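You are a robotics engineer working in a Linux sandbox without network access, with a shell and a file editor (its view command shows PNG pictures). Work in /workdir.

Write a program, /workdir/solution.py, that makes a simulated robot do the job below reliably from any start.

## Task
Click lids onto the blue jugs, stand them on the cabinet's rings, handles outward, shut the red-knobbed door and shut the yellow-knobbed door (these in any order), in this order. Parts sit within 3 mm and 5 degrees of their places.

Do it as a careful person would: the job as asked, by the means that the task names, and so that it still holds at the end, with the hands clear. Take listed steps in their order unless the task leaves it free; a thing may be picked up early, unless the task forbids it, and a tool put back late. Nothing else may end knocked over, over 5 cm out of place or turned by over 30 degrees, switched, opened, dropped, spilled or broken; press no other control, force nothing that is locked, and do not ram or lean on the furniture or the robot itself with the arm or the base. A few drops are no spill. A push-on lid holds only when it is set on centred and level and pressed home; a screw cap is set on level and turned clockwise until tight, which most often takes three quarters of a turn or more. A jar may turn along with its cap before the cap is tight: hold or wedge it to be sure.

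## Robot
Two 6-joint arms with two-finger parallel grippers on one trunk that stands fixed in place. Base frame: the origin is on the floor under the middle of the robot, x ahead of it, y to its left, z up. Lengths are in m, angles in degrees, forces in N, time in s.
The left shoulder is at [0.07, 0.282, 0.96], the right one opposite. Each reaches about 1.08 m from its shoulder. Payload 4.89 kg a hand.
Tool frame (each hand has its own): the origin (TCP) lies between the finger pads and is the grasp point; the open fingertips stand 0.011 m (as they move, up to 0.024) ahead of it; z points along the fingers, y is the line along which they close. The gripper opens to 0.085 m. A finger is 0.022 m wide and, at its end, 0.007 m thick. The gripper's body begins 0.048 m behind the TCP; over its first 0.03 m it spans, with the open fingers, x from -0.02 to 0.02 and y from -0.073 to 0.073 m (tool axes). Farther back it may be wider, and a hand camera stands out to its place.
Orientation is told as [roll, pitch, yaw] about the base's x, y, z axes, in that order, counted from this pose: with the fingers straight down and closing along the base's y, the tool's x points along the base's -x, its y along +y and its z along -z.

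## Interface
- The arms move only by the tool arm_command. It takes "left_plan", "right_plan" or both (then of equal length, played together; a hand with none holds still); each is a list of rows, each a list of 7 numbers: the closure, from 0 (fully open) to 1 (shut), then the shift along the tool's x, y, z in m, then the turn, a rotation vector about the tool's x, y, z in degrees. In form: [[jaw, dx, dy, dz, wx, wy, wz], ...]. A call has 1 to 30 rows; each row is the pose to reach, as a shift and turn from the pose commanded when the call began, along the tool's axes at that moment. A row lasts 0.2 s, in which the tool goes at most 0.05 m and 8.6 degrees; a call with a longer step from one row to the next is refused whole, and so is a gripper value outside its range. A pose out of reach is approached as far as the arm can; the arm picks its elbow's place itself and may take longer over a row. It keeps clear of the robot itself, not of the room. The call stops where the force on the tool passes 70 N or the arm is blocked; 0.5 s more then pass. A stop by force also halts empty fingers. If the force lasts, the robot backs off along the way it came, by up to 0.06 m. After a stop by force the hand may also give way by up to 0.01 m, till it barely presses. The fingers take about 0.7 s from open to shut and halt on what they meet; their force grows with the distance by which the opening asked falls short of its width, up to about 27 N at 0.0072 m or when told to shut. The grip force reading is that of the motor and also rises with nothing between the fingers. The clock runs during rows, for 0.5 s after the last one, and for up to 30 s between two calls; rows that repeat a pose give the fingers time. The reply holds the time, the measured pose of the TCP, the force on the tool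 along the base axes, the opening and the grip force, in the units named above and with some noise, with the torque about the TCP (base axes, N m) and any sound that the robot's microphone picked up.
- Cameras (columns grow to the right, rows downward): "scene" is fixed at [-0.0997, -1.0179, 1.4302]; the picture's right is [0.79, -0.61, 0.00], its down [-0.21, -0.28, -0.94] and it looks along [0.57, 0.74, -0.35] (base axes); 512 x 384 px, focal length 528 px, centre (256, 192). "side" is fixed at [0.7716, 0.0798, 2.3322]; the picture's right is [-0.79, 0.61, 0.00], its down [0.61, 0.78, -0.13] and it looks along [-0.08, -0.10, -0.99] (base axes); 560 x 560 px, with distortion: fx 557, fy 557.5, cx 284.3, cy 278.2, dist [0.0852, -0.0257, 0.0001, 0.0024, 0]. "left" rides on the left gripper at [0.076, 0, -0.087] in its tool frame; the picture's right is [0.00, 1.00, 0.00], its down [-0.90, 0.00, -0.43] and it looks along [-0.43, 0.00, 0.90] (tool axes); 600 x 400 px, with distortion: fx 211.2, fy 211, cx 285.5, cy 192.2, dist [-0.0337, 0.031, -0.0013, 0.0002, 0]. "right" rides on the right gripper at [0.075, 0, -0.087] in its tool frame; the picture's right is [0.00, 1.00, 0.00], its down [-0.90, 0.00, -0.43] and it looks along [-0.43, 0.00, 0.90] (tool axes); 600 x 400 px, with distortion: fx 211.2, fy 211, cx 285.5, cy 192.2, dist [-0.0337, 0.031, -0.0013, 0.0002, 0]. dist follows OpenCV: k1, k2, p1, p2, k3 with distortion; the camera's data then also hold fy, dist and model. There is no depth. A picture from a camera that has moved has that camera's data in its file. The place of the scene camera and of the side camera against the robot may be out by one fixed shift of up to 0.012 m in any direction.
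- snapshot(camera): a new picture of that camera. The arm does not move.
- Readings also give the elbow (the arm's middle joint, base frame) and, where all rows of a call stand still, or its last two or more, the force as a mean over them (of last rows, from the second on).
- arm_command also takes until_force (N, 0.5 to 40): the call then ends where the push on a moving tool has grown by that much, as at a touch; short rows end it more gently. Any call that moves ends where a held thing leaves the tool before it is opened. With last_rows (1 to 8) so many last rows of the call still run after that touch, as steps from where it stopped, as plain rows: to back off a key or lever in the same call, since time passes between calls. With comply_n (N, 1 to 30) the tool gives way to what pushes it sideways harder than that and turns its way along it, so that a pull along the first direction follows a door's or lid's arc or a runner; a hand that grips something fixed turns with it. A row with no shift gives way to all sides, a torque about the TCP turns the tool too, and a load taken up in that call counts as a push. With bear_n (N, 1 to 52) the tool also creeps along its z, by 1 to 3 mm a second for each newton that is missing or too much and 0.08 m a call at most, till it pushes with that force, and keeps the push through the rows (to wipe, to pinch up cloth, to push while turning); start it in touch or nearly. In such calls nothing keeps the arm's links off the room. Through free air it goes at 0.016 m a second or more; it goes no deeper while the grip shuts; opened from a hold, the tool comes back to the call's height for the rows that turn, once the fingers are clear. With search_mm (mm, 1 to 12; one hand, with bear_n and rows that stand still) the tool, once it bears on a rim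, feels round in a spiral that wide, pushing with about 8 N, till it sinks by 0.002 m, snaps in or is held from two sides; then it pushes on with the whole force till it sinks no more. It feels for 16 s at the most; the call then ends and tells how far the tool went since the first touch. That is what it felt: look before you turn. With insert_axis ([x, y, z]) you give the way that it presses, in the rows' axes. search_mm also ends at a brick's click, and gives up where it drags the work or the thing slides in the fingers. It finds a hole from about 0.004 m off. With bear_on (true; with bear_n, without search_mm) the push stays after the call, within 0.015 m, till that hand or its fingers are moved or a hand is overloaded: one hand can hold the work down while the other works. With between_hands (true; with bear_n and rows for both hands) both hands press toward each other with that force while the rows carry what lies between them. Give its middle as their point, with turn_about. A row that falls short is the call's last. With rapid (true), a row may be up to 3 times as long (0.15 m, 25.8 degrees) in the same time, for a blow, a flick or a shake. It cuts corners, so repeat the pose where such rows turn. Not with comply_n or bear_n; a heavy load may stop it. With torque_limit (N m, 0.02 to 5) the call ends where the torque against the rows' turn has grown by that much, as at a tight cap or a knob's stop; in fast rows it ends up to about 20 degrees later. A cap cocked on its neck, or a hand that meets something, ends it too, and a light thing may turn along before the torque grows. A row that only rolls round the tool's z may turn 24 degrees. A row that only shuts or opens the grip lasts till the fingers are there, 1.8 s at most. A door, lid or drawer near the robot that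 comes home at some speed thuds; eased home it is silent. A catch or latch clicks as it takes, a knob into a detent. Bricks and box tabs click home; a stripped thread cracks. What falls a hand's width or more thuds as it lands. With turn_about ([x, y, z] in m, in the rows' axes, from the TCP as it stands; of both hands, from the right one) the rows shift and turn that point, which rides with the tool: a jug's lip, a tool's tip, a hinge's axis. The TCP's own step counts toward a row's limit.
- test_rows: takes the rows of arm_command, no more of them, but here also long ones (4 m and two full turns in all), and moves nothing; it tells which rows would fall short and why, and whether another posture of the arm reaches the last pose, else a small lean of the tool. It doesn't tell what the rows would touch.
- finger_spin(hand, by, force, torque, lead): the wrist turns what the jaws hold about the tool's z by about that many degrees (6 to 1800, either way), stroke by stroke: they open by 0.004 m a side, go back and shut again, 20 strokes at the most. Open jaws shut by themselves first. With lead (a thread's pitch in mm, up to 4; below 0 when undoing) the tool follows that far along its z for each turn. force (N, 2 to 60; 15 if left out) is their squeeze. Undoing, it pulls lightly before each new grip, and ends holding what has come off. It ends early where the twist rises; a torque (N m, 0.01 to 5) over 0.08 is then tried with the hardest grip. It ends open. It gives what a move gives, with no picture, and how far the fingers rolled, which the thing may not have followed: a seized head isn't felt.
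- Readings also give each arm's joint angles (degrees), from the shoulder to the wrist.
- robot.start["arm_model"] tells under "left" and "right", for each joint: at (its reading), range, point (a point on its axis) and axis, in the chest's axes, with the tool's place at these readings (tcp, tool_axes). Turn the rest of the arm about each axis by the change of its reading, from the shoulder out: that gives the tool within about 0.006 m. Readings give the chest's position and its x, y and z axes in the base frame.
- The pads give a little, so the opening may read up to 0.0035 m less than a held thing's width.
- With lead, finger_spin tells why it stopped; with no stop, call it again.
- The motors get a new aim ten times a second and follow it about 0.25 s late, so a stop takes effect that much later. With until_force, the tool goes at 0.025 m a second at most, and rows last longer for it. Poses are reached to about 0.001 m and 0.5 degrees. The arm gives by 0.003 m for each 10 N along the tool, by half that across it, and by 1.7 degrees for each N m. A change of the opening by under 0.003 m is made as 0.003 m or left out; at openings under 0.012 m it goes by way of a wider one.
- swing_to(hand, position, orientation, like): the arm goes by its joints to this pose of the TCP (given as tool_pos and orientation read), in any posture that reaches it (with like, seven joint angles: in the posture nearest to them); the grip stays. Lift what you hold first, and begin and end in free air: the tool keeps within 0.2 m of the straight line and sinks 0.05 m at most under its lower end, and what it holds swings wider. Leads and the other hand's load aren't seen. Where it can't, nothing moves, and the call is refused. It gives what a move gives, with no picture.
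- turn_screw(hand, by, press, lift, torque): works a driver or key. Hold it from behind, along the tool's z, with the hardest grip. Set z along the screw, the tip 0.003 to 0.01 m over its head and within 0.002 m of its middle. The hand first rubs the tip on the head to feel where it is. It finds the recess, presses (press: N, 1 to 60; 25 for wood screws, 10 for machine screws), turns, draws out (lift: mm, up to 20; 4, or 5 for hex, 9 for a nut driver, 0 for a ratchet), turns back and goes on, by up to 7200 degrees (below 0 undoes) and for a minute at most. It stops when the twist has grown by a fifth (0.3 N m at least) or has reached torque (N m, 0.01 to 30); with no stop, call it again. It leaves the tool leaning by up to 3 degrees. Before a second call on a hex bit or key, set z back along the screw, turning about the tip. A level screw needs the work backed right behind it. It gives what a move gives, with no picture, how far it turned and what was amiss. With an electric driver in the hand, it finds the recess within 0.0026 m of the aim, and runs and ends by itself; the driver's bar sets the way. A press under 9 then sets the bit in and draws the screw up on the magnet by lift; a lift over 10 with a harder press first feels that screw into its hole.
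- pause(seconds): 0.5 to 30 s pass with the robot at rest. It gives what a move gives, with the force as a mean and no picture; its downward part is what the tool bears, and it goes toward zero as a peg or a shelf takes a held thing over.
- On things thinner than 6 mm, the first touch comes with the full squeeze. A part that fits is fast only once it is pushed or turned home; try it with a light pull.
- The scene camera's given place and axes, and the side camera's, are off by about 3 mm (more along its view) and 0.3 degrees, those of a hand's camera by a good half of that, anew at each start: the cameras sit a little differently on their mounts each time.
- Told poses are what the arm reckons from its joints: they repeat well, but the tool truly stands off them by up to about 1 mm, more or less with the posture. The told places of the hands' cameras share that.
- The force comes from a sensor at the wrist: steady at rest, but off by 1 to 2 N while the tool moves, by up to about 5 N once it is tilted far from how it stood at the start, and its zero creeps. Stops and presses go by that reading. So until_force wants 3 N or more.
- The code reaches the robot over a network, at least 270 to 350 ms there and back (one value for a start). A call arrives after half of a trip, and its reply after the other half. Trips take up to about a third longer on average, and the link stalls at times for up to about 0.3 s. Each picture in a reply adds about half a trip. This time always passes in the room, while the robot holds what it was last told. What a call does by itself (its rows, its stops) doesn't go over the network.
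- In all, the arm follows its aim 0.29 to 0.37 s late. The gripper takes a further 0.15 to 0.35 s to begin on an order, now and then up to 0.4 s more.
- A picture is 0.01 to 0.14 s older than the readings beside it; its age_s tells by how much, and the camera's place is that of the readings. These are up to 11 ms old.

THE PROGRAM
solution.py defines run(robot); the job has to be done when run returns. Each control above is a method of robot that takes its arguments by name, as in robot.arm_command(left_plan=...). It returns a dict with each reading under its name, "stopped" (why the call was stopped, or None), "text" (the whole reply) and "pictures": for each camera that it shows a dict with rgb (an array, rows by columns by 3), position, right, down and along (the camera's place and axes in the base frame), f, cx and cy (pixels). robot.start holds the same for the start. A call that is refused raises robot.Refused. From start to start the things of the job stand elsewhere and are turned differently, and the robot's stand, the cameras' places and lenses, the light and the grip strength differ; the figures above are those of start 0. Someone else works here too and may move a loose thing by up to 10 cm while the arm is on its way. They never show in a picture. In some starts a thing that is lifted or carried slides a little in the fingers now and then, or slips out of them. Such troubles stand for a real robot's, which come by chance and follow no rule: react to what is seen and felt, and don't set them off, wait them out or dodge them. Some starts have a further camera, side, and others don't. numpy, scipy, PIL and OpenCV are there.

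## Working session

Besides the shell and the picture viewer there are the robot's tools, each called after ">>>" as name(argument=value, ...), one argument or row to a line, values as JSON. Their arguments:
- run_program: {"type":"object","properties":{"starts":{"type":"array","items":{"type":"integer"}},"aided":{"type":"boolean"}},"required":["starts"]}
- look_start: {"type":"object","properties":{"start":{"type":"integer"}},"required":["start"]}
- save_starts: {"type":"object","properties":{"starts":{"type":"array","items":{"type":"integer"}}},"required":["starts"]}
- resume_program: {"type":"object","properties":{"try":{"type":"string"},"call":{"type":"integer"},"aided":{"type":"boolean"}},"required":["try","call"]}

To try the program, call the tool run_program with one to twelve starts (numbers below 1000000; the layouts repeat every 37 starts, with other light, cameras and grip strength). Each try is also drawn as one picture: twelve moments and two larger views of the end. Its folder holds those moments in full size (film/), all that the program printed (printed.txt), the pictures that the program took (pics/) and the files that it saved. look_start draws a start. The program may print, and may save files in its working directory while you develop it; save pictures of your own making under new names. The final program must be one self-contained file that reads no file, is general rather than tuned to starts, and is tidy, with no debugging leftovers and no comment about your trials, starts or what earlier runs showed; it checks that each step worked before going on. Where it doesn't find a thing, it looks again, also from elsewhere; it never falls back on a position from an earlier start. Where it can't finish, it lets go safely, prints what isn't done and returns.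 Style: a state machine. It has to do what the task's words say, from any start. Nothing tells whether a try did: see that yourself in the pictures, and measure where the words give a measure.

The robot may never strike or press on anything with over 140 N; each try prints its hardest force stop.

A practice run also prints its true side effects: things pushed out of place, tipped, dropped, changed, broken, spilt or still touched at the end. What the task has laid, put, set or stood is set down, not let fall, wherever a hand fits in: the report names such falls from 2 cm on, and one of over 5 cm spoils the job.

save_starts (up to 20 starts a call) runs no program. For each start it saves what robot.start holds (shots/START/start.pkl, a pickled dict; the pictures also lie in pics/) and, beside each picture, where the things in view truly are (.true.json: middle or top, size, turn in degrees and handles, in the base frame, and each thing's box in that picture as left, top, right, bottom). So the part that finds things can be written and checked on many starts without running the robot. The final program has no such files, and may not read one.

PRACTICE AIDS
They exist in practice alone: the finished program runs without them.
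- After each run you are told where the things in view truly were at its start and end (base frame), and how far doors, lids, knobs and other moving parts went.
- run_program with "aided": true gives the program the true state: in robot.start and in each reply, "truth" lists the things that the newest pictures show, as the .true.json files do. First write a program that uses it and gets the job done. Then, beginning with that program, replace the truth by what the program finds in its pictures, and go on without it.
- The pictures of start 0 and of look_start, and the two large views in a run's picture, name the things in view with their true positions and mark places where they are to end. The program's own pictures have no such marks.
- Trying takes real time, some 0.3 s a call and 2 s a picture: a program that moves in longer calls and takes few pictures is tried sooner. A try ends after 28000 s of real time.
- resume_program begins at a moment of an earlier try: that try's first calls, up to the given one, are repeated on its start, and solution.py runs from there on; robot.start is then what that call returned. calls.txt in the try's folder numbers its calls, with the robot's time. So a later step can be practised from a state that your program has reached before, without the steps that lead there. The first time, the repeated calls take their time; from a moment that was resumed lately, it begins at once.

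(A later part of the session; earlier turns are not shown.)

```bash
cd /workdir/dev; cat p1_geometry.py p2_world.py
```

```text
"""Clicks lids onto the blue jugs, stands them on the cabinet's rings with the handles outward
and shuts both doors.

A state machine (Job) drives the work. Things are found by fitting their known shapes to the
pictures of the hand cameras; every move is planned against a model of the scene.
Poses are 4 x 4 matrices in the base frame; lengths are in m, angles in degrees.
"""
import contextlib
import functools
import itertools
from collections import Counter
from dataclasses import dataclass, field, replace

import cv2
import numpy as np
from scipy import ndimage, special
from scipy.spatial.transform import Rotation

# ---------------------------------------------------------------------------- shapes of the things

# Jug frame: origin in the middle of the foot, z up the axis, x toward the handle.
JUG_HEIGHT = 0.147
JUG_FOOT_RADIUS = 0.0355
JUG_RIM_RADIUS = 0.0454
# The ways it lies: its middle's height, its axis' rise and its handle's turn from straight down.
LYING_WAYS = {'left': (0.0405, 3.8, 66.0), 'right': (0.0405, 3.8, -66.0),
              'on handle': (0.083, 10.0, 0.0), 'propped': (0.077, 45.0, 0.0)}
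HANDLE_WIDTH = 0.023
HANDLE_THICKNESS = 0.009
# Along the handle: the distance from the axis, the height, the thickness and the width.
HANDLE = np.array([[0.0460, 0.1386, 0.0092, 0.0239], [0.0720, 0.1353, 0.0100, 0.0226],
                   [0.0788, 0.1280, 0.0094, 0.0224], [0.0810, 0.1200, 0.0090, 0.0222],
                   [0.0815, 0.1000, 0.0086, 0.0205], [0.0813, 0.0818, 0.0082, 0.0189],
                   [0.0784, 0.0603, 0.0068, 0.0162], [0.0764, 0.0463, 0.0061, 0.0134]])

# Lid frame: origin in the middle of the plug's end, z up, x along the tab.
LID_RADIUS = 0.0446
LID_PLUG_RADIUS = 0.0425
LID_FLANGE = 0.025
LID_HEIGHT = 0.046
LID_SEAT = 0.128
TAB_LENGTH = 0.032
TAB_WIDTH = 0.012

# Cabinet frame: origin on the board midway between the hinges, x to the right, y into the cabinet.
CABINET_HALF_WIDTH = 0.1835
CABINET_DEPTH = 0.157
CABINET_HEIGHT = 0.255
CABINET_WALL = 0.0115
CABINET_FLOOR = 0.0095
RING_RADIUS = 0.041
RING_LINE = 0.004
RING_SPOTS = np.array([[-0.1125, 0.095], [0.0, 0.095], [0.1125, 0.095]])
JUG_COUNT = len(RING_SPOTS)
DOOR_WIDTH = 0.183
DOOR_THICKNESS = 0.013
DOOR_OPEN, DOOR_STOP = 112.0, 120.0
DOOR_SIDE = {'red': -1, 'yellow': 1}
KNOB = (0.1676, 0.0276, 0.150)
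KNOB_RADIUS = 0.012
BOARD_X, BOARD_Y, BOARD_THICKNESS = 0.43, (-0.186, 0.174), 0.012
TABLE_EDGE = -0.21

X, Y, Z = np.eye(3)

# ---------------------------------------------------------------------------------------- poses


def shift(x=0.0, y=0.0, z=0.0):
    pose = np.eye(4)
    pose[:3, 3] = x, y, z
    return pose


def turn(axis, degrees):
    pose = np.eye(4)
    pose[:3, :3] = Rotation.from_rotvec(np.multiply(axis, degrees), degrees=True).as_matrix()
    return pose


def nudge(values):
    """The pose given by a shift (m) and a rotation vector (rad)."""
    pose = shift(*values[:3])
    pose[:3, :3] = Rotation.from_rotvec(values[3:]).as_matrix()
    return pose


inverse = np.linalg.inv
FINGERS_DOWN = np.diag([-1.0, 1.0, -1.0, 1.0])


def hand_pose(point, heading=0.0, lean=0.0, roll=0.0):
    """The tool at a point, its fingers leaning from straight down toward a heading."""
    return shift(*point) @ turn(Z, heading) @ turn(Y, -lean) @ FINGERS_DOWN @ turn(Z, roll)


def apply(pose, points):
    return np.asarray(points, float) @ np.swapaxes(pose[..., :3, :3], -1, -2) + (
        pose[..., None, :3, 3] if pose.ndim > 2 else pose[:3, 3])


def unit(vectors):
    return vectors / np.maximum(np.linalg.norm(vectors, axis=-1, keepdims=True), 1e-12)


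def wrap(degrees):
    return (degrees + 180.0) % 360.0 - 180.0


def heading_of(vector):
    return np.degrees(np.arctan2(vector[1], vector[0]))


def tilt_of(pose):
    return np.degrees(np.arccos(np.clip(pose[2, 2], -1.0, 1.0)))


def gap(a, b):
    """The distance and the angle between two poses."""
    cosine = (np.sum(a[..., :3, :3] * b[..., :3, :3], axis=(-1, -2)) - 1.0) / 2.0
    return (np.linalg.norm(a[..., :3, 3] - b[..., :3, 3], axis=-1),
            np.degrees(np.arccos(np.clip(cosine, -1.0, 1.0))))


def along(a, b, parts):
    """The poses at these parts of the straight way from a to b."""
    parts = np.asarray(parts)[:, None]
    swing = Rotation.from_matrix(a[:3, :3].T @ b[:3, :3]).as_rotvec()
    poses = np.tile(np.eye(4), (len(parts), 1, 1))
    poses[:, :3, :3] = a[:3, :3] @ Rotation.from_rotvec(parts * swing).as_matrix()
    poses[:, :3, 3] = a[:3, 3] + parts * (b[:3, 3] - a[:3, 3])
    return poses


def between(a, b, step, step_angle):
    """Evenly spaced poses on the straight way from a to b, without a and with b."""
    distance, angle = gap(a, b)
    count = int(max(1, np.ceil(distance / step), np.ceil(angle / step_angle)))
    return along(a, b, np.arange(1, count + 1) / count)


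def circle(radius, height, count=48):
    angle = np.arange(count) * 2.0 * np.pi / count
    return np.stack([radius * np.cos(angle), radius * np.sin(angle), np.full(count, height)], 1)


def beads(a, b, radius, count):
    """A row of spheres (x, y, z, radius) from a to b."""
    return np.c_[np.linspace(a, b, count), np.full(count, radius)]


def moved(pose, spheres):
    return np.c_[apply(pose, spheres[:, :3]), spheres[:, 3]]


def jug_radius(height):
    return np.interp(height, [0.0, 0.12, JUG_HEIGHT], [JUG_FOOT_RADIUS, 0.043, JUG_RIM_RADIUS])


def standing(x, y, z, heading):
    return shift(x, y, z) @ turn(Z, heading)


def lying(x, y, z, heading, way):
    """A jug on its side on a top at height z, its middle over x, y and its mouth toward the heading."""
    height, rise, roll = LYING_WAYS[way]
    return standing(x, y, z + height, heading) @ turn(Y, 90.0 - rise) @ standing(0.0, 0.0, -JUG_HEIGHT / 2, roll)
# ------------------------------------------------------------------------------ the scene's model


@dataclass(eq=False)
class Solid:
    """A box with half sizes, grown by a radius in its own x and y."""
    pose: np.ndarray
    half: tuple
    radius: float = 0.0
    support: bool = False

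    def distance(self, points):
        pose = self.pose.astype(np.float32)
        out = np.abs((points - pose[:3, 3]) @ pose[:3, :3]) - np.float32(self.half)
        x, y, z = out[..., 0], out[..., 1], out[..., 2]
        flat = (np.hypot(np.maximum(x, 0), np.maximum(y, 0))
                + np.minimum(np.maximum(x, y), 0) - np.float32(self.radius))
        return np.hypot(np.maximum(flat, 0), np.maximum(z, 0)) + np.minimum(np.maximum(flat, z), 0)


def box(frame, x, y, z, support=False):
    low, high = np.sort(np.array([x, y, z], float), axis=1).T
    return Solid(frame @ shift(*(low + high) / 2), tuple((high - low) / 2), 0.0, support)


def drum(frame, radius, low, high):
    return Solid(frame @ shift(z=(low + high) / 2), (0.0, 0.0, (high - low) / 2), radius)


def rod(a, b, radius):
    frame = shift(*a)
    frame[:3, :3] = Rotation.align_vectors([b - a], [Z])[0].as_matrix()
    return drum(frame, radius, -radius, np.linalg.norm(b - a) + radius)


@dataclass(eq=False)
class Lid:
    pose: np.ndarray
    failures: Counter = field(default_factory=Counter)  # by hand and kind of grasp
    left: list = field(default_factory=list)  # the poses that it was taken from
    missed: bool = False  # it may well not be at its pose any more
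    name = 'lid'
    upright = True

    @property
    def middle(self):
        return apply(self.pose, [0.0, 0.0, LID_FLANGE])

    def turn_tab(self, degrees):
        self.pose = self.pose @ turn(Z, degrees)

    def solids(self):
        return [drum(self.pose, LID_RADIUS, 0.0, 0.029),
                box(self.pose, (-TAB_LENGTH / 2, TAB_LENGTH / 2), (-TAB_WIDTH / 2, TAB_WIDTH / 2),
                    (0.029, LID_HEIGHT))]

    def spheres(self):
        return np.c_[np.r_[circle(0.032, 0.012, 12), [[0.0, 0.0, 0.012]]], np.full(13, 0.0125)]


@dataclass(eq=False)
class Jug:
    pose: np.ndarray
    tab: float = None  # the turn of its lid's tab from the handle; None without a lid
    clicked: bool = False
    placed: bool = False
    failures: Counter = field(default_factory=Counter)
    left: list = field(default_factory=list)
    missed: bool = False
    name = 'jug'

    @property
    def upright(self):
        return tilt_of(self.pose) < 30.0

    @property
    def lidded(self):
        return self.tab is not None

    @property
    def middle(self):
        return apply(self.pose, [0.0, 0.0, JUG_HEIGHT / 2])

    def turn_tab(self, degrees):
        self.tab = (self.tab or 0.0) + degrees

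    def seat(self):
        """The pose of its lid in its own frame."""
        return standing(0.0, 0.0, LID_SEAT, self.tab or 0.0)

    def solids(self):
        half = HANDLE_WIDTH / 2
        parts = [drum(self.pose, jug_radius(0.07), 0.0, 0.07),
                 drum(self.pose, JUG_RIM_RADIUS + 0.001, 0.07, JUG_HEIGHT),
                 box(self.pose, (0.04, 0.084), (-half, half), (0.13, 0.145)),
                 box(self.pose, (0.072, 0.087), (-half, half), (0.045, 0.13))]
        return parts + (Lid(self.pose @ self.seat()).solids() if self.lidded else [])

    def spheres(self):
        parts = [[[0.0, 0.0, h, jug_radius(h)] for h in (0.037, 0.06, 0.083, 0.104)],
                 np.c_[circle(0.024, 0.012, 8), np.full(8, 0.012)],
                 np.c_[circle(0.032, 0.136, 10), np.full(10, 0.015)],
                 [[r, 0.0, h, 0.011] for r, h in HANDLE[1:, :2]]]
        if self.lidded:
            parts.append([[0.0, 0.0, LID_SEAT + 0.03, 0.02]])
        return np.concatenate(parts)


@dataclass
class Scene:
    cabinet: np.ndarray = None
    doors: dict = field(default_factory=lambda: dict.fromkeys(DOOR_SIDE, DOOR_STOP))
    jugs: list = field(default_factory=list)
    lids: list = field(default_factory=list)
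    surveyed: bool = True

    def local(self, points):
        return apply(inverse(self.cabinet), points)

    def door_frame(self, colour, angle=None):
        """Origin at the hinge's foot, x along the door, y out of its outer face (mirrored for one door)."""
        side = DOOR_SIDE[colour]
        angle = self.doors[colour] if angle is None else angle
        return (self.cabinet @ shift(side * CABINET_HALF_WIDTH) @ turn(Z, side * angle)
                @ np.diag([-side, -1.0, 1.0, 1.0]))

    def door_solids(self, colour, angle=None):
        frame = self.door_frame(colour, angle)
        along, out, up = KNOB
        return [box(frame, (0.0, DOOR_WIDTH), (0.0, DOOR_THICKNESS), (0.0, CABINET_HEIGHT)),
                box(frame, (along - 0.013, along + 0.013), (0.0, out + 0.008), (up - 0.013, up + 0.013))]

    def free_swing(self, colour, goal=DOOR_OPEN):
        """The angle nearest to the goal that a door can be swung to without pushing a jug or a lid."""
        spheres = np.concatenate([np.zeros((0, 4))] + [moved(thing.pose, thing.spheres())
                                                       for thing in self.jugs + self.lids])
        angles = np.linspace(self.doors[colour], goal, 30)
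        rooms = np.array([clearance_of(spheres[None, :, :3], spheres[:, 3], self.door_solids(colour, angle))[0]
                          for angle in angles])
        pushing = (rooms[1:] < 0.003) & (rooms[1:] < rooms[:-1])
        return angles[pushing.argmax()] if pushing.any() else goal

    def ring(self, index):
        """The pose of a jug that stands on a ring with its handle outward."""
        return self.cabinet @ standing(*RING_SPOTS[index], CABINET_FLOOR, -90.0)

    def nearest_ring(self, jug):
        return min(map(self.ring, range(JUG_COUNT)), key=lambda ring: gap(ring, jug.pose)[0])

    def free_rings(self, jug):
        """The numbers of the rings that no other jug stands on."""
        return [index for index in range(JUG_COUNT)
                if all(gap(self.ring(index), other.pose)[0] > 0.05 for other in self.jugs if other is not jug)]

    def inside(self, points):
        x, y, _ = np.moveaxis(self.local(points), -1, 0)
        return (abs(x) < CABINET_HALF_WIDTH) & (0.0 < y) & (y < CABINET_DEPTH)

    def top_under(self, points, radius=0.0):
        """The height of what a thing with a foot of that radius stands on at each point."""
        x, y, _ = np.moveaxis(self.local(points), -1, 0)
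        on_board = (abs(x) < BOARD_X + radius) & (BOARD_Y[0] - radius < y) & (y < BOARD_Y[1] + radius)
        return self.cabinet[2, 3] + self.inside(points) * CABINET_FLOOR - ~on_board * BOARD_THICKNESS

    def edge_toll(self, points):
        """What it costs to carry a thing through each point: much near and beyond the table's edge."""
        _, y, z = np.moveaxis(self.local(points), -1, 0)
        return 8.0 * special.expit((TABLE_EDGE + 0.25 * z - y) / 0.025)

    def rests(self, thing):
        """Whether a thing's pose has it down on a top."""
        spheres = moved(thing.pose, thing.spheres())
        return (spheres[:, 2] - spheres[:, 3] - self.top_under(spheres[:, :3])).min() < 0.008

    def steady(self, jug):
        """Whether a jug stands well away from the board's edge, so that it can be pressed on."""
        tops = self.top_under(apply(jug.pose, circle(0.02, 0.0, 8)))
        return jug.upright and tilt_of(jug.pose) < 3.0 and np.ptp(tops) == 0.0

    def walls(self):
        frame, wide, inner = self.cabinet, CABINET_HALF_WIDTH, CABINET_HALF_WIDTH - CABINET_WALL
        depth, height = (0.0, CABINET_DEPTH), (0.0, CABINET_HEIGHT)
        return [box(frame, (-wide, -inner), depth, height), box(frame, (inner, wide), depth, height),
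                box(frame, (-wide, wide), (CABINET_DEPTH - 0.008, CABINET_DEPTH), height)]

    def has_room_for(self, thing):
        """Whether a supposed thing stays out of the furniture and the doors, or nearly."""
        spheres = moved(thing.pose, thing.spheres())
        solids = self.walls() + [self.door_solids(colour)[0] for colour in DOOR_SIDE]
        solids += [solid for solid in self.furniture() if solid.support]
        return clearance_of(spheres[None, :, :3], spheres[:, 3], solids)[0] > -0.013

    def screens(self, without=()):
        """What may hide a thing from a camera."""
        rail = box(self.cabinet, (-CABINET_HALF_WIDTH, CABINET_HALF_WIDTH), (0.0, CABINET_WALL),
                   (CABINET_HEIGHT - 0.013, CABINET_HEIGHT))
        doors = [self.door_solids(colour)[0] for colour in DOOR_SIDE if colour not in without]
        things = [solid for thing in self.jugs + self.lids if thing not in without for solid in thing.solids()[:2]]
        return self.walls() + [rail] + doors + things

    def furniture(self):
        """The cabinet, what it stands on, and the parts of the room that the arms keep out of."""
        frame, wide, table = self.cabinet, CABINET_HALF_WIDTH, -BOARD_THICKNESS
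        back = max([0.27] + [self.local(thing.middle)[1] + 0.12 for thing in self.jugs + self.lids])
        return self.walls() + [
            box(frame, (-wide, wide), (0.0, CABINET_DEPTH), (CABINET_HEIGHT - 0.013, CABINET_HEIGHT)),
            box(frame, (-wide, wide), (0.0, CABINET_DEPTH), (-0.1, CABINET_FLOOR), support=True),
            box(frame, (-BOARD_X, BOARD_X), BOARD_Y, (-0.1, 0.0), support=True),
            box(frame, (-BOARD_X, BOARD_X), (BOARD_Y[1] - 0.01, BOARD_Y[1]), (0.0, 0.012), support=True),
            box(frame, (-1.5, 1.5), (TABLE_EDGE, 1.0), (-0.7, table), support=True),
            box(frame, (-0.45, 1.5), (back, 1.0), (table, 0.22)),
            box(frame, (-1.5, -0.45), (back + 0.02, 1.0), (table, 0.03)),
            box(frame, (0.60, 1.5), (-1.5, TABLE_EDGE), (-0.7, 1.5))]

    def solids(self, without=()):
        if self.cabinet is None:
            return [box(np.eye(4), (0.3, 2.0), (-2.0, 2.0), (0.0, 1.02))]
        solids = self.furniture()
        if not self.surveyed:
            solids.append(box(self.cabinet, (-1.0, 1.0), (TABLE_EDGE, 0.3), (0.0, LID_SEAT + LID_HEIGHT)))
        for colour in DOOR_SIDE:
            if colour not in without:
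                solids += self.door_solids(colour)
        for thing in self.jugs + self.lids:
            if thing not in without:
                solids += thing.solids()
        return solids


def clearance_of(points, radii, solids):
    """For each set of spheres, the least distance to the solids (cut off at 0.06 m)."""
    points, radii = points.astype(np.float32), radii.astype(np.float32)
    least = np.full(len(points), 0.06, np.float32)
    if not points.size:
        return least
    middle = (points.min(axis=1) + points.max(axis=1)) / 2
    extent = (np.linalg.norm(points - middle[:, None], axis=2) + radii).max(axis=1)
    for solid in solids:
        near = np.flatnonzero(solid.distance(middle) - extent < least)
        if near.size:
            least[near] = np.minimum(least[near], (solid.distance(points[near]) - radii).min(axis=1))
    return least


# ------------------------------------------------------------------------------ the robot's model

FULL_OPENING = 0.085


def tip_reach(opening):
    """How far the fingertips stand ahead of the TCP."""
    return np.sqrt(0.0571 ** 2 - (opening / 2 - 0.005) ** 2) - 0.0325


def finger_spheres(opening):
    half, tip = opening / 2, tip_reach(opening)
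    elbow = np.interp(opening, [0.0, 0.045, FULL_OPENING], [0.056, 0.061, 0.063]), tip - 0.096
    knuckle = half + 0.024, tip - 0.052
    one = np.concatenate([
        [[x, half + 0.0055, tip - back, 0.0058] for x in (-0.0055, 0.0055) for back in (0.005, 0.017, 0.03)],
        [[0.0, half + 0.012, tip - 0.042, 0.012]],
        *[beads((x, *knuckle), (x, *elbow), 0.009, 4) for x in (-0.009, 0.009)]])
    return np.r_[one, one * [1, -1, 1, 1]]


HAND_SPHERES = np.concatenate([
    beads((0, -0.02, -0.07), (0, 0.02, -0.07), 0.024, 3),
    beads((0, 0, -0.105), (0, 0, -0.205), 0.042, 5),
    beads((0.083, 0, -0.101), (0.05, 0, -0.118), 0.02, 2),
    [[-0.043, y, z, 0.017] for y in (-0.01, 0.01) for z in (-0.096, -0.112)]])


class Kinematics:
    """Closed-form inverse kinematics of one arm, with the elbow up and the wrist not flipped."""

    def __init__(self, model, chest):
        points = apply(chest, model['point'])
        across = unit(chest[:3, :3] @ model['axis'][1])
        self.sign = np.sign(model['axis'][0][2])
        self.base = points[0]

        def flat(vector):
            return np.linalg.norm(vector - (vector @ across) * across)

        tcp, fingers = apply(chest, model['tcp']), chest[:3, :3] @ model['tool_axes'][2]
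        link = unit(chest[:3, :3] @ model['axis'][5])
        self.upper, self.fore = flat(points[3] - points[1]), flat(points[4] - points[3])
        self.link = abs((tcp - points[4]) @ link)
        self.tool = (tcp - points[5]) @ fingers
        self.offset = (points[5] - self.base) @ across
        self.limits = np.delete(np.array(model['range']), 2, axis=0) + [6.0, -6.0]
        self.limits[1:3, 0] = -45.0, 14.0
        self.limits[4] = 20.0, 143.0

    def solve(self, poses):
        """Joint angles, whether they are allowed, and the arm's corner points for each pose."""
        fingers = poses[:, :3, 2]
        wrist = poses[:, :3, 3] - self.tool * fingers - self.base
        out = np.hypot(wrist[:, 0], wrist[:, 1])
        swing = np.arctan2(wrist[:, 1], wrist[:, 0]) - np.arcsin(np.clip(self.offset / out, -1, 1))
        ahead = np.stack([np.cos(swing), np.sin(swing), 0 * swing], 1)
        across = np.cross(Z, ahead)
        link = unit(np.cross(fingers, across))
        joint = wrist - self.link * link
        reach, height = np.sum(joint * ahead, 1), joint[:, 2]
        cosine = (reach ** 2 + height ** 2 - self.upper ** 2 - self.fore ** 2) / (2 * self.upper * self.fore)
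        elbow = np.arccos(np.clip(cosine, -1, 1))
        shoulder = np.arctan2(reach, height) - np.arctan2(self.fore * np.sin(elbow),
                                                          self.upper + self.fore * np.cos(elbow))

        def about(axis, a, b):
            return np.arctan2(np.sum(np.cross(a, b) * axis, 1), np.sum(a * b, 1))

        angles = np.degrees(np.stack([
            self.sign * swing, shoulder, elbow,
            shoulder + elbow - np.arctan2(np.sum(link * ahead, 1), link[:, 2]) + np.pi / 2,
            np.pi / 2 - self.sign * about(link, np.cross(across, link), fingers),
            self.sign * about(fingers, -link, poses[:, :3, 0])], 1))
        angles[:, 3] = wrap(angles[:, 3] - 100.0) + 100.0
        allowed = np.all((angles > self.limits[:, 0]) & (angles < self.limits[:, 1]), 1) & (out > 0.19)
        bend = self.upper * (np.sin(shoulder)[:, None] * ahead + np.cos(shoulder)[:, None] * Z)
        inward = self.offset * across
        corners = self.base + np.stack([inward, bend + inward, bend, joint - 1.1 * inward,
                                        joint - 0.02 * link, wrist + 0.02 * link], 1)
        return angles, allowed, corners

    @staticmethod
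    def spheres(corners):
        """The middles and radii of spheres round the upper arm, the forearm and the wrist."""
        rows = [(0, 1, 0.062, 6), (2, 3, 0.052, 8), (3, 4, 0.048, 4), (4, 5, 0.048, 4)]
        points = [np.linspace(corners[:, a], corners[:, b], count, axis=1) for a, b, _, count in rows]
        return np.concatenate(points, 1), np.concatenate([np.full(n, r) for _, _, r, n in rows])

    def solids(self, pose):
        corners = self.solve(pose[None])[2][0]
        return [rod(corners[a], corners[a + 1], 0.085) for a in range(5)] + [
            drum(pose, 0.1, -self.tool - 0.06, 0.03)]


def trunk_solids(chest, arms):
    return [box(chest, (-0.1, 0.155), (-0.55, 0.55), (-0.22, -0.155)), drum(chest, 0.07, -1.0, 1.0)] + [
        drum(shift(*arm.base), 0.095, -0.17, 0.1) for arm in arms]


class Space:
    """Where one arm, with its fingers' opening and its load, can go among solids."""

    MARGIN = 0.022

    def __init__(self, kinematics, solids, trunk, opening, load=None):
        self.kinematics, self.solids, self.trunk = kinematics, solids, trunk
        self.fingers = finger_spheres(opening)
        self.load = np.zeros((0, 4)) if load is None else load

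    def clearance(self, poses, touching=False):
        """The room left at each pose, -1 where it is out of reach. With touching, the load and
        the fingers may come down to what supports things."""
        _, allowed, corners = self.kinematics.solve(poses)
        room = np.full(len(poses), -1.0)
        poses, corners = poses[allowed], corners[allowed]
        arm, arm_radii = self.kinematics.spheres(corners)
        solids = self.solids + self.trunk
        upright = [solid for solid in solids if not solid.support]
        hand = apply(poses, HAND_SPHERES[:, :3])
        load = apply(poses, self.load[:, :3])
        parts = [clearance_of(arm[:, 1:6], arm_radii[1:6], self.solids),
                 clearance_of(arm[:, 6:], arm_radii[6:], solids),
                 clearance_of(hand, HAND_SPHERES[:, 3], solids),
                 clearance_of(apply(poses, self.fingers[:, :3]), self.fingers[:, 3],
                              upright if touching else solids),
                 clearance_of(load, self.load[:, 3], upright if touching else solids)]
        ends = np.concatenate([hand, load[:, :4]], 1)
        radii = np.r_[HAND_SPHERES[:, 3], self.load[:4, 3]]
        own = np.linalg.norm(ends[:, :, None] - arm[:, None, :13], axis=3) - radii[:, None] - arm_radii[:13]
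        room[allowed] = np.min(parts + [own.min(axis=(1, 2), initial=1.0)], axis=0)
        return room

    def line_room(self, a, b, touching=False):
        """The poses on the straight way from a to b and the room at each; -1 where a joint would jump."""
        poses = np.concatenate([a[None], between(a, b, 0.012, 3.0)])
        angles, allowed, _ = self.kinematics.solve(poses)
        if not allowed[1:].all() or np.abs(np.diff(angles, axis=0)).max() > 15.0:
            return poses, np.full(len(poses), -1.0)
        return poses, self.clearance(poses, touching)

    def blocked(self, a, b):
        """Whether the hand or the load plainly runs into a solid between poses a and b; one of them is many."""
        probes = np.r_[HAND_SPHERES[[1, 4]], self.load[:1]]
        points = np.linspace(*np.broadcast_arrays(apply(a, probes[:, :3]), apply(b, probes[:, :3])), 12, axis=1)
        return clearance_of(points[:, 1:-1].reshape(len(points), -1, 3), np.tile(probes[:, 3], 10), self.solids) < -0.01

    def length(self, a, b, toll):
        """How long the straight ways from a to b count, with the toll for where the load passes."""
        distance, angle = gap(a, b)
        if toll is None:
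            return np.hypot(distance, 0.002 * angle)
        here, there = (pose[..., :3, :] @ np.r_[self.load[:, :3].mean(axis=0), 1.0] for pose in (a, b))
        tolls = [toll(here + part * (there - here)) for part in np.arange(0.1, 1.0, 0.2)]
        return np.hypot(distance, 0.002 * angle) + distance * np.mean(tolls, axis=0)

    def route(self, start, goal, toll=None):
        """Way points to the goal, with two corners at most and room to spare; None if there are none."""
        ends = np.array([start, goal])
        end_room = self.clearance(ends)
        if end_room[1] < 0.0:
            return None

        def free(a, b):
            poses, room = self.line_room(a, b)
            distance, angle = gap(poses[:, None], ends[None])
            needed = (end_room - 0.002 + 0.1 * (distance + 0.001 * angle)).min(axis=1)
            return bool(np.all(room[1:] >= np.clip(needed[1:], -0.01, self.MARGIN)))

        if free(start, goal):
            return [goal]
        nodes = self.corners(start, goal)
        if not len(nodes):
            return None
        first, last = (np.where(self.blocked(end, nodes), np.inf, self.length(end, nodes, toll)) for end in ends)
        cost = first[:, None] + self.length(nodes[:, None], nodes[None], toll) + last[None] + 0.05
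        cost[np.diag_indices(len(nodes))] -= 0.05
        cost[gap(nodes[:, None], nodes[None])[1] > 170.0] = np.inf
        leaves, arrives = {}, {}
        for _ in range(1500):
            i, j = np.unravel_index(np.argmin(cost), cost.shape)
            if cost[i, j] == np.inf:
                break
            if i not in leaves:
                leaves[i] = free(start, nodes[i])
                cost[i, self.blocked(nodes[i], nodes) if leaves[i] else slice(None)] = np.inf
            elif j not in arrives:
                arrives[j] = free(nodes[j], goal)
                cost[:, j] += 0.0 if arrives[j] else np.inf
            elif i == j or free(nodes[i], nodes[j]):
                return [nodes[i], goal] if i == j else [nodes[i], nodes[j], goal]
            else:
                cost[i, j] = np.inf
        return None

    def corners(self, start, goal, count=260):
        """Free poses to route through; they keep the load as level as it is at one of the ends."""
        rng = np.random.default_rng(0)
        nodes = []
        for end in (start, goal):
            inward = unit((self.kinematics.base - end[:3, 3]) * [1, 1, 0])
            for up, back in itertools.product((0.0, 0.05, 0.1, 0.16, 0.23, 0.27, 0.3), (-0.05, 0.0, 0.08, 0.16)):
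                nodes += [shift(*(up * Z + back * inward)) @ end, shift(z=up) @ end @ shift(z=-back - 0.05)]
        low = np.minimum(start[:3, 3], goal[:3, 3]) - [0.25, 0.25, 0.0]
        high = np.maximum(start[:3, 3], goal[:3, 3]) + [0.12, 0.2, 0.3]
        for _ in range(4 * count):
            end = (start, goal)[rng.integers(2)]
            if not len(self.load) and rng.random() < 0.3:
                end = FINGERS_DOWN
            node = turn(Z, rng.choice([0.0, rng.normal(0.0, 40.0), rng.uniform(-180.0, 180.0)])) @ end
            node[:3, 3] = rng.uniform(low, high)
            nodes.append(node)
        nodes = np.array(nodes)
        return nodes[self.clearance(nodes) > self.MARGIN][:count]
```

```bash
cd /workdir/dev; cat p3_plans.py
```

```text
# ---------------------------------------------------------------------------- grasps and transfers


@dataclass(eq=False)
class Grasp:
    kind: str
    tool: np.ndarray  # the tool's pose in the thing's frame
    opening: float  # of the fingers on their way in and out
    width: float  # of what they close on
    cost: float


def tab_grasps(seat=np.eye(4)):
    grasps = []
    for heading, lean in itertools.product((0, 180), (0, 15, -15, 28, -28, 40)):
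        sine, cosine = np.sin(np.radians(lean)), np.cos(np.radians(lean))
        height = 0.030 + 0.011 * abs(sine) + tip_reach(TAB_WIDTH) * cosine
        tool = seat @ turn(Z, heading) @ hand_pose((-0.017 * sine, 0.0, height), 0.0, lean)
        grasps.append(Grasp('tab', tool, 0.04, TAB_WIDTH, (lean / 40) ** 2 + 0.2 * (lean < 0)))
    return grasps


def handle_grasps():
    """Pinches of the handle's two edges at its bend, where the jug can't swing between the pads."""
    return [Grasp('shelve' if lean > 50 else 'handle',
                  hand_pose((0.074, 0.0, 0.133), 180.0, lean, roll) @ shift(z=-0.001 - 0.003 * (lean < 50)),
                  0.042, HANDLE_WIDTH, abs(lean - 65) / 30 if lean > 50 else 0.4)
            for lean, roll in [(65, 0), (55, 0), (73, 0), (40, 0), (25, 0), (10, 0), (25, 180), (10, 180)]]


def clear_of_jug(grasps):
    """Those of the grasps in which the hand has room beside the jug that it takes."""
    solids, kept = Jug(np.eye(4)).solids(), []
    for grasp in grasps:
        spheres = np.r_[HAND_SPHERES, finger_spheres(FULL_OPENING)] if grasp.kind == 'body' else HAND_SPHERES
        if clearance_of(apply(grasp.tool[None], spheres[:, :3]), spheres[:, 3], solids)[0] > -0.002:
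            kept.append(grasp)
    return kept


@functools.cache
def rim_grasps():
    grasps = []
    for azimuth, way, lean in itertools.product((60, 90, 120, 150, 210, 240, 270, 300), (90, -90),
                                                (0, 15, -15, 30, -30, 45, -45)):
        depth = 0.010 / np.cos(np.radians(lean)) + 0.0055 * abs(np.tan(np.radians(lean)))
        tool = (turn(Z, azimuth) @ hand_pose((0.0435, 0.0, JUG_HEIGHT - 0.009), way, lean)
                @ shift(z=depth - tip_reach(0.0)))
        grasps.append(Grasp('rim', tool, 0.03, 0.007, 0.8 + (lean / 45) ** 2 / 2 + 0.4 * (120 < azimuth < 240)))
    return grasps


@functools.cache
def flat_grasps():
    """Pinches of the handle's inner and outer face, from beside the jug."""
    grasps = []
    for side, roll, lean in itertools.product((1, -1), (0, 180), (148, 135, 120, 105, 90, 75, 60, 45, 35)):
        sine, cosine = np.sin(np.radians(lean)), abs(np.cos(np.radians(lean)))
        tool = hand_pose((0.0815, -side * 0.006, 0.092), side * -90.0, lean, roll)
        tool = tool @ shift(z=-tip_reach(HANDLE_THICKNESS) - 0.0077 * cosine / sine)
        grasps.append(Grasp('flat', tool, 0.032, HANDLE_THICKNESS, 0.9 + abs(lean - 60) / 150))
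    return grasps


@functools.cache
def body_grasps():
    """Grips across the body of a lying jug near its foot, where that is narrow enough."""
    ways = ((68, 0.035, 0.007), (90, 0.035, 0.002), (112, 0.03, 0.005), (135, 0.022, 0.002), (158, 0.018, 0.002))
    return clear_of_jug(
        Grasp('body', turn(Z, azimuth) @ hand_pose((0.0, 0.0, height), 180.0, lean, roll) @ shift(z=-short),
              FULL_OPENING, 2 * jug_radius(height), 1.6 + lean / 200)
        for azimuth in np.arange(67.5, 300.0, 22.5) for lean, height, short in ways for roll in (0, 180))


def grasps_of(thing):
    if isinstance(thing, Lid):
        return tab_grasps()
    grasps = flat_grasps() + (handle_grasps() if thing.upright else body_grasps())
    return grasps + (tab_grasps(thing.seat()) if thing.lidded else rim_grasps())


@dataclass(eq=False)
class Transfer:
    """One pick and place."""
    hand: object
    thing: object
    grasp: Grasp
    target: np.ndarray
    cost: float
    onto: Jug = None  # the jug that a lid goes onto
    door: tuple = None  # a door that has to make way first, and the angle for it


class Planner:
    """Chooses the hand, the grasp and the place for each move of a thing."""

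    LEAST_ROOM = 0.003
    WAY_IN = 0.06
    LIFT = 0.03
    SEAT_LIFT = 0.045
    SHELF_LIFT = 0.02
    SHELF_WAY = 0.165
    VIEW_RAY = 12.0  # from the fingers' direction to the middle of the camera's free view

    def __init__(self, scene, hands, trunk):
        self.scene, self.hands, self.trunk = scene, hands, trunk

    def space(self, hand, opening, load=None, without=(), parked=True):
        """The free space of a hand; the other one counts as parked or as where it is."""
        other = next(h for h in self.hands if h is not hand)
        solids = self.scene.solids(without) + other.kinematics.solids(other.park if parked else other.pose)
        return Space(hand.kinematics, solids, self.trunk, opening, load)

    def way_out(self, pose):
        """The poses that a thing passes on its straight ways up from where it rests."""
        if pose[2, 3] > self.scene.cabinet[2, 3] + 0.1:
            return [shift(z=self.SEAT_LIFT) @ pose]
        if not self.scene.inside(pose[:3, 3]):
            return [shift(z=self.LIFT) @ pose]
        raised = shift(z=self.SHELF_LIFT) @ pose
        return [raised, shift(*-self.SHELF_WAY * self.scene.cabinet[:3, 1]) @ raised]

    def prices(self, hand, thing, grasps, poses, without=()):
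        """For each pose and grasp, the cost of taking or leaving the thing there; inf if it can't be done."""
        poses = np.reshape(poses, (-1, 4, 4))
        clear = np.reshape([self.way_out(pose)[-1] for pose in poses], (-1, 4, 4))
        tools = np.reshape([grasp.tool for grasp in grasps], (-1, 4, 4))
        held = poses[:, None] @ tools
        room = np.full(held.shape[:2], 0.06)
        for opening in {grasp.opening for grasp in grasps}:
            space = self.space(hand, opening, without=(thing, *without))
            for passed in (held, clear[:, None] @ tools, held @ shift(z=-self.WAY_IN),
                           held @ shift(z=-self.WAY_IN / 2)):
                left = (room > self.LEAST_ROOM) & [grasp.opening == opening for grasp in grasps]
                room[left] = np.minimum(room[left], space.clearance(passed[left], touching=True))
        angles = hand.kinematics.solve(held.reshape(-1, 4, 4))[0].reshape(*room.shape, 6)
        strain = np.maximum(35.0 - angles[..., 2], 0.0) / 30 + np.maximum(abs(angles[..., 5]) - 150, 0.0) / 20
        own = [grasp.cost / 2 + 0.4 * thing.failures[hand, grasp.kind] for grasp in grasps]
        middles = apply(poses, [apply(inverse(thing.pose), thing.middle)])
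        levers = abs(np.sum(np.cross(middles - held[..., :3, 3], Z) * held[..., :3, 1], axis=-1))
        sway = np.maximum(levers - 0.025, 0.0) * [30.0 * (grasp.kind in ('tab', 'flat')) for grasp in grasps]
        return np.where(room > self.LEAST_ROOM, own + strain + sway + np.maximum(0.025 - room, 0.0) * 50, np.inf)

    def spots(self, thing, upright=True):
        """Free poses on the board and on the table to leave a thing in, and what each costs."""
        scene = self.scene
        if upright:
            places = ([(x, -0.085, 0.0) for x in RING_SPOTS[:, 0]]
                      + [(s * x, y, 0.3) for s in (1, -1) for x in (0.3, 0.37, 0.49, 0.56)
                         for y in (-0.125, -0.06, 0.01, 0.08)])
            turns = [(heading,) for heading in range(-180, 180, 30)]
            feet = circle(JUG_FOOT_RADIUS + 0.012, 0.0, 8)
        else:
            places = [(s * x, y, 0.3) for s in (1, -1) for x in (0.32, 0.52, 0.55, 0.62)
                      for y in (-0.1, -0.06, 0.0, 0.08)]
            turns = list(itertools.product(range(-180, 180, 15), ('left', 'right')))
            feet = [(r, 0.0, h) for r in (0.0, 0.095) for h in (-0.01, JUG_HEIGHT + 0.01)]
        poses, costs = [], []
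        for (x, y, cost), turned in itertools.product(places, turns):
            top = scene.top_under(apply(scene.cabinet, (x, y, 0.0)))
            pose = scene.cabinet @ (standing if upright else lying)(x, y, top - scene.cabinet[2, 3], *turned)
            corners = apply(pose, feet)
            if np.all(scene.top_under(corners) == top) and scene.local(corners)[:, 1].min() > TABLE_EDGE + 0.02:
                poses.append(pose)
                costs.append(cost)
        poses, spheres = np.array(poses), thing.spheres()
        solids = [solid for solid in scene.solids((thing,)) + self.trunk if not solid.support]
        room = clearance_of(apply(poses, spheres[:, :3]), spheres[:, 3], solids)
        costs = np.array(costs) + (0.06 - room) * 10
        good = room > Space.MARGIN
        for pose in [thing.pose, *thing.left]:
            distance, angle = gap(poses, pose)
            good &= (distance > 0.03) | (angle > 20.0)
        return poses[good], costs[good]

    def transfers(self, thing, poses, rest):
        """The transfers that take a thing to one of the poses, given what each pose costs afterward."""
        poses, rest = poses[np.isfinite(rest)], rest[np.isfinite(rest)]
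        distance, angle = gap(poses, thing.pose)
        moves = []
        for hand in self.hands if len(poses) else ():
            grasps = grasps_of(thing)
            taking = self.prices(hand, thing, grasps, thing.pose)[0]
            grasps = [grasp for grasp, price in zip(grasps, taking) if price < np.inf]
            total = self.prices(hand, thing, grasps, poses) + taking[taking < np.inf]
            total += (rest + 1.0 + 2.0 * distance + angle / 600)[:, None]
            moves += [Transfer(hand, thing, grasps[k], poses[i], total[i, k])
                      for i, k in zip(*np.nonzero(total < np.inf))]
        return moves

    def onward_costs(self, jug, poses, goals, rest, grasps):
        """For each pose, what it costs to take the jug from there to the best of the goals."""
        goals, rest = goals[np.isfinite(rest)], rest[np.isfinite(rest)]
        costs = np.full(len(poses), np.inf)
        ways = 1.0 + 2.0 * gap(poses[:, None], goals[None])[0] + rest
        for hand in self.hands if len(goals) else ():
            taking = self.prices(hand, jug, grasps, poses)
            for k in np.flatnonzero(np.isfinite(taking).any(axis=0)):
                leaving = self.prices(hand, jug, grasps[k:k + 1], goals)[:, 0]
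                costs = np.minimum(costs, taking[:, k] + (ways + leaving).min(axis=1))
        return costs

    def overhang(self, move):
        """How much nearer to the table's edge than it has to the load comes on its way; None if there is no way."""
        hand, thing, grasp = move.hand, move.thing, move.grasp
        loaded = self.space(hand, grasp.width, moved(inverse(grasp.tool), thing.spheres()), (thing,))
        start, end = (self.way_out(pose)[-1] @ grasp.tool for pose in (thing.pose, move.target))
        way = loaded.route(start, end, self.scene.edge_toll)
        if way is None or self.space(hand, grasp.opening).route(
                hand.park, thing.pose @ grasp.tool @ shift(z=-self.WAY_IN)) is None:
            return None
        middle = apply(inverse(thing.pose @ grasp.tool), thing.middle)
        depths = [self.scene.local(apply(pose, middle))[1] for pose in [start, *way]]
        return min(depths[0], depths[-1], TABLE_EDGE + 0.06) - min(depths)

    def best(self, moves, sequel=None):
        """The cheapest move that can be routed, over the table if possible, and after which a sequel finds a move."""
        misses, second_best = Counter(), None
        for move in sorted(moves, key=lambda move: move.cost):
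            grasp, target = (move.hand, move.thing, move.grasp), move.target.tobytes()
            if misses[grasp] >= 2 or misses[target] or sum(misses.values()) >= 20:
                continue
            overhang = self.overhang(move)
            if overhang is None or (overhang > 0.01 and second_best):
                misses[grasp] += 1 if overhang is None else 2
                continue
            before, move.thing.pose = move.thing.pose, move.target
            leads_on = sequel is None or sequel() is not None
            move.thing.pose = before
            if not leads_on:
                misses[target] += 2
            elif overhang > 0.01:
                misses[grasp], second_best = 2, move
            else:
                return move
        return second_best

    def lid_transfers(self, jug, place):
        """The transfers of a loose lid onto a jug whose foot is at that place."""
        seats = np.array([standing(*place + LID_SEAT * Z, heading) for heading in range(-180, 180, 20)])
        moves, grasps = [], tab_grasps()
        for hand in self.hands:
            seating = self.prices(hand, Lid(np.eye(4)), grasps, seats, (jug,))
            for lid in self.scene.lids if np.isfinite(seating).any() else ():
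                distance, angle = gap(seats, lid.pose)
                total = (seating + self.prices(hand, lid, grasps, lid.pose)[0]
                         + (2.0 * distance + angle / 600 + jug.failures[hand, 'seat'])[:, None])
                moves += [Transfer(hand, lid, grasps[k], seats[i], total[i, k], jug)
                          for i, k in zip(*np.nonzero(total < np.inf))]
        return moves

    def lid_move(self, jugs):
        """A lid's transfer onto one of the jugs, chosen so that the other lids suit the other jugs."""
        lids, worst = self.scene.lids, 5.0
        moves = [move for jug in jugs if self.scene.steady(jug) for move in self.lid_transfers(jug, jug.pose[:3, 3])]
        pairs = {(jug, lid): min([m.cost for m in moves if m.onto is jug and m.thing is lid] + [worst])
                 for jug in jugs for lid in lids}
        for move in moves:
            others = [jug for jug in jugs if jug is not move.onto]
            move.cost = 1.1 * move.cost + min(
                sum(pairs[pair] for pair in zip(others, order))
                for order in itertools.permutations(lid for lid in lids if lid is not move.thing))
        return self.best(moves)

    def standing_move(self, jug):
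        """The first transfer toward standing a jug where one of the lids can go on it."""
        poses, costs = self.spots(jug)
        places, place_of = np.unique(poses[:, :3, 3].round(4), axis=0, return_inverse=True)
        seating = [min([move.cost for move in self.lid_transfers(jug, place)] + [np.inf]) for place in places]
        rest = costs + np.array(seating)[place_of.ravel()] / 2
        move = self.best(self.transfers(jug, poses, rest),
                         lambda: self.best(self.lid_transfers(jug, jug.pose[:3, 3])))
        if move is None:
            onward = self.onward_costs(jug, poses, poses, rest, handle_grasps() + rim_grasps()[::5])
            move = self.best(self.transfers(jug, poses, costs + onward))
        return move or self.turning_move(jug, poses, costs)

    def turning_move(self, jug, goals, rest):
        """A transfer that lays a lying jug down so that it can be stood up at one of the goals."""
        if jug.upright:
            return None
        poses, costs = self.spots(jug, upright=False)
        onward = self.onward_costs(jug, poses, goals, rest, [g for g in grasps_of(jug) if g.tool[2, 2] < 0.1])
        return self.best(self.transfers(jug, poses, costs + onward))

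    def shelving_move(self, jug):
        """The first transfer toward standing a jug on one of the free rings."""
        rings = self.scene.free_rings(jug)
        goals = np.reshape([self.scene.ring(index) for index in rings], (-1, 4, 4))
        goal_costs = np.array([0.5 * (index == 1) for index in rings])

        def direct():
            return self.best([move for move in self.transfers(jug, goals, goal_costs) if move.grasp.kind == 'shelve'])

        move = direct()
        if move is None:
            poses, costs = self.spots(jug)
            shelving = [grasp for grasp in handle_grasps() if grasp.kind == 'shelve']
            rest = costs + self.onward_costs(jug, poses, goals, goal_costs, shelving)
            move = self.best(self.transfers(jug, poses, rest), direct)
        if move is None:
            onward = self.onward_costs(jug, poses, poses, rest, handle_grasps() + tab_grasps(jug.seat()))
            move = self.best(self.transfers(jug, poses, costs + onward)) or self.turning_move(jug, poses, costs)
        return move

    def moves_aside(self, thing):
        """The transfers of a thing to the free places; to lie there if it can't be stood up."""
        moves = self.transfers(thing, *self.spots(thing))
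        return moves if moves or thing.upright else self.transfers(thing, *self.spots(thing, upright=False))

    def freeing_move(self, thing):
        """A transfer of a thing that becomes possible once the door beside it is swung."""
        scene = self.scene
        colour = next(colour for colour, side in DOOR_SIDE.items() if side * scene.local(thing.middle)[0] >= 0.0)
        for goal in (85.0, 65.0, 45.0, DOOR_STOP - 2.0):
            before, angle = scene.doors[colour], scene.free_swing(colour, goal)
            scene.doors[colour] = angle
            move = self.best(self.moves_aside(thing))
            scene.doors[colour] = before
            if move is not None and self.door_sweeps(colour, angle):
                return replace(move, door=(colour, angle))
        return None

    def clearing_move(self):
        """A transfer that takes a loose thing to a roomier place, first of all one that is hemmed in."""
        things = self.scene.lids + [jug for jug in self.scene.jugs if not jug.placed]
        moves = [self.best(self.moves_aside(thing)) for thing in things]
        freeing = (self.freeing_move(thing) for thing, move in zip(things, moves) if move is None)
        return next(filter(None, freeing), None) or min(filter(None, moves), key=lambda move: move.cost, default=None)

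    def next_move(self):
        """The next transfer of the job, lids first; None if there is none that can be done."""
        scene = self.scene
        loose = sorted((jug for jug in scene.jugs if not jug.placed),
                       key=lambda jug: (not jug.upright, not scene.inside(jug.middle), abs(scene.local(jug.middle)[0])))
        bare = [jug for jug in loose if not jug.lidded]
        if bare and scene.lids:
            moves = itertools.chain([self.lid_move(bare)], map(self.standing_move, bare))
        else:
            moves = (self.shelving_move(jug) for jug in loose if jug.clicked)
        return next(filter(None, moves), None)

    def refuges(self, hand, grasp):
        """The free poses that a hand can leave its load in, the nearest first."""
        thing = hand.load
        choices = [(thing.left[-1][None], [0.0]), self.spots(thing)]
        if isinstance(thing, Jug):
            poses, costs = self.spots(thing, upright=False)
            choices.append((poses, costs + 3.0))
        poses, costs = (np.concatenate(column) for column in zip(*choices))
        distance, angle = gap(poses, thing.pose)
        costs = costs + self.prices(hand, thing, [grasp], poses)[:, 0] + 4.0 * distance + angle / 200
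        for index in np.argsort(costs)[:12]:
            if costs[index] < np.inf and self.route(hand, hand.holding(self.way_out(poses[index])[-1])):
                yield poses[index]

    def present_space(self, hand):
        """The free space of a hand as it is now, with its load."""
        if hand.load is None:
            return self.space(hand, hand.width, parked=False)
        return self.space(hand, hand.width, moved(hand.held, hand.load.spheres()), (hand.load,), parked=False)

    def route(self, hand, goal):
        """Way points from where a hand is to the goal, over the table with a load; None if there are none."""
        space = self.present_space(hand)
        if hand.load is not None:
            return space.route(hand.aim, goal, self.scene.edge_toll) or space.route(hand.aim, goal)
        way = space.route(hand.aim, goal)
        if way is None:
            legs = space.route(hand.park, goal), space.route(hand.aim, hand.park)
            way = legs[1] + legs[0] if all(legs) else None
        return way

    def way_back(self, hand):
        """The end of the short straight move that best frees a hand; None where it is free."""
        space, pose = self.present_space(hand), hand.aim
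        if space.clearance(pose[None])[0] > 0.015:
            return None
        ways = [-pose[:3, 2], Z, unit(Z - pose[:3, 2]), -self.scene.cabinet[:3, 1],
                unit(hand.kinematics.base - pose[:3, 3])]
        ends = [shift(*0.05 * way) @ pose for way in ways]
        rooms = [space.line_room(pose, end)[1] for end in ends]
        return ends[np.argmax([3.0 * room.min() + room.mean() for room in rooms])]

    def viewpoints(self, hand, points, distance, tilt, heading=None, near=None, without=()):
        """Tool poses from which the camera sees the points from about that distance, tilt (from
        straight down) and heading, the best first."""
        ray = turn(Y, -self.VIEW_RAY)[:3, 2]
        choices = np.array(list(itertools.product(range(-180, 180, 15), range(0, 71, 14), (1.0, 1.3))))
        poses = np.array([hand_pose(points.mean(axis=0), way, slant - self.VIEW_RAY)
                          @ shift(*-hand.eye - farther * distance * ray) for way, slant, farther in choices])
        ways, slants, farther = choices.T
        away, angle = gap(poses, hand.park if near is None else near)
        costs = abs(slants - tilt) / 50 + 2.0 * farther + 0.5 * away
        costs += angle / 400 if heading is None else abs(wrap(ways - heading)) / 80
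        free = np.flatnonzero(self.space(hand, hand.opening).clearance(poses) > Space.MARGIN)
        screens = self.scene.screens(without)
        costs[free] += [5.0 * hidden(apply(pose, hand.eye), points, screens).mean() for pose in poses[free]]
        return poses[free[np.argsort(costs[free])]]

    def past_load(self, view, points):
        """Tool poses near the present one from which the camera sees the points past its load, the best first."""
        hand = view.hand
        steps = np.concatenate([circle(radius, height, 12) for radius, height in ((0.06, 0.02), (0.085, 0.03))])
        poses = np.array([shift(*step) @ hand.aim for step in steps])
        poses = poses[self.present_space(hand).clearance(poses) > 0.015]
        merits = []
        for pose in poses:
            seen = apply(view.tool @ inverse(pose), points)
            ray = unit(seen.mean(axis=0) - view.camera[:3, 3])
            merits.append(view.sees(seen, hand.load.solids()).mean() - ray[2])
        return poses[np.argsort(np.negative(merits))]

    def door_sweeps(self, colour, goal):
        """Hands with the poses in which their shut fingers push a door round to an angle, the best first."""
        scene = self.scene
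        side = np.sign(scene.doors[colour] - goal + 1e-6)
        push = 0.15, DOOR_THICKNESS / 2 + side * (DOOR_THICKNESS / 2 + 0.014), CABINET_HEIGHT - 0.018
        angles = np.linspace(scene.doors[colour] + 12.0 * side, goal, 25)
        spots = [apply(scene.door_frame(colour, angle), push) for angle in angles]
        body = np.r_[HAND_SPHERES, finger_spheres(0.0)[7:15]]
        sweeps = []
        for hand in self.hands:
            space = self.space(hand, 0.0, without=(colour,))
            for heading, lean in itertools.product(range(-180, 180, 15), (0, 15, 30)):
                poses = np.array([hand_pose(spot, heading, lean) @ shift(z=-0.017) for spot in spots])
                joints = hand.kinematics.solve(poses)[0]
                room = space.clearance(poses).min()
                if room > 0.005 and abs(np.diff(joints, axis=0)).max() < 15.0:
                    room = min(room, *(clearance_of(apply(pose[None], body[:, :3]), body[:, 3],
                                                    scene.door_solids(colour, angle))[0]
                                       for pose, angle in zip(poses[::4], angles[::4])))
                    sweeps.append((lean / 30 + max(0.02 - room, 0.0) * 100 + max(35.0 - joints[:, 2].min(), 0.0) / 20
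                                   + abs(joints[:, 5]).max() / 300, hand, poses))
        return [sweep[1:] for sweep in sorted(sweeps, key=lambda sweep: sweep[0])]
```

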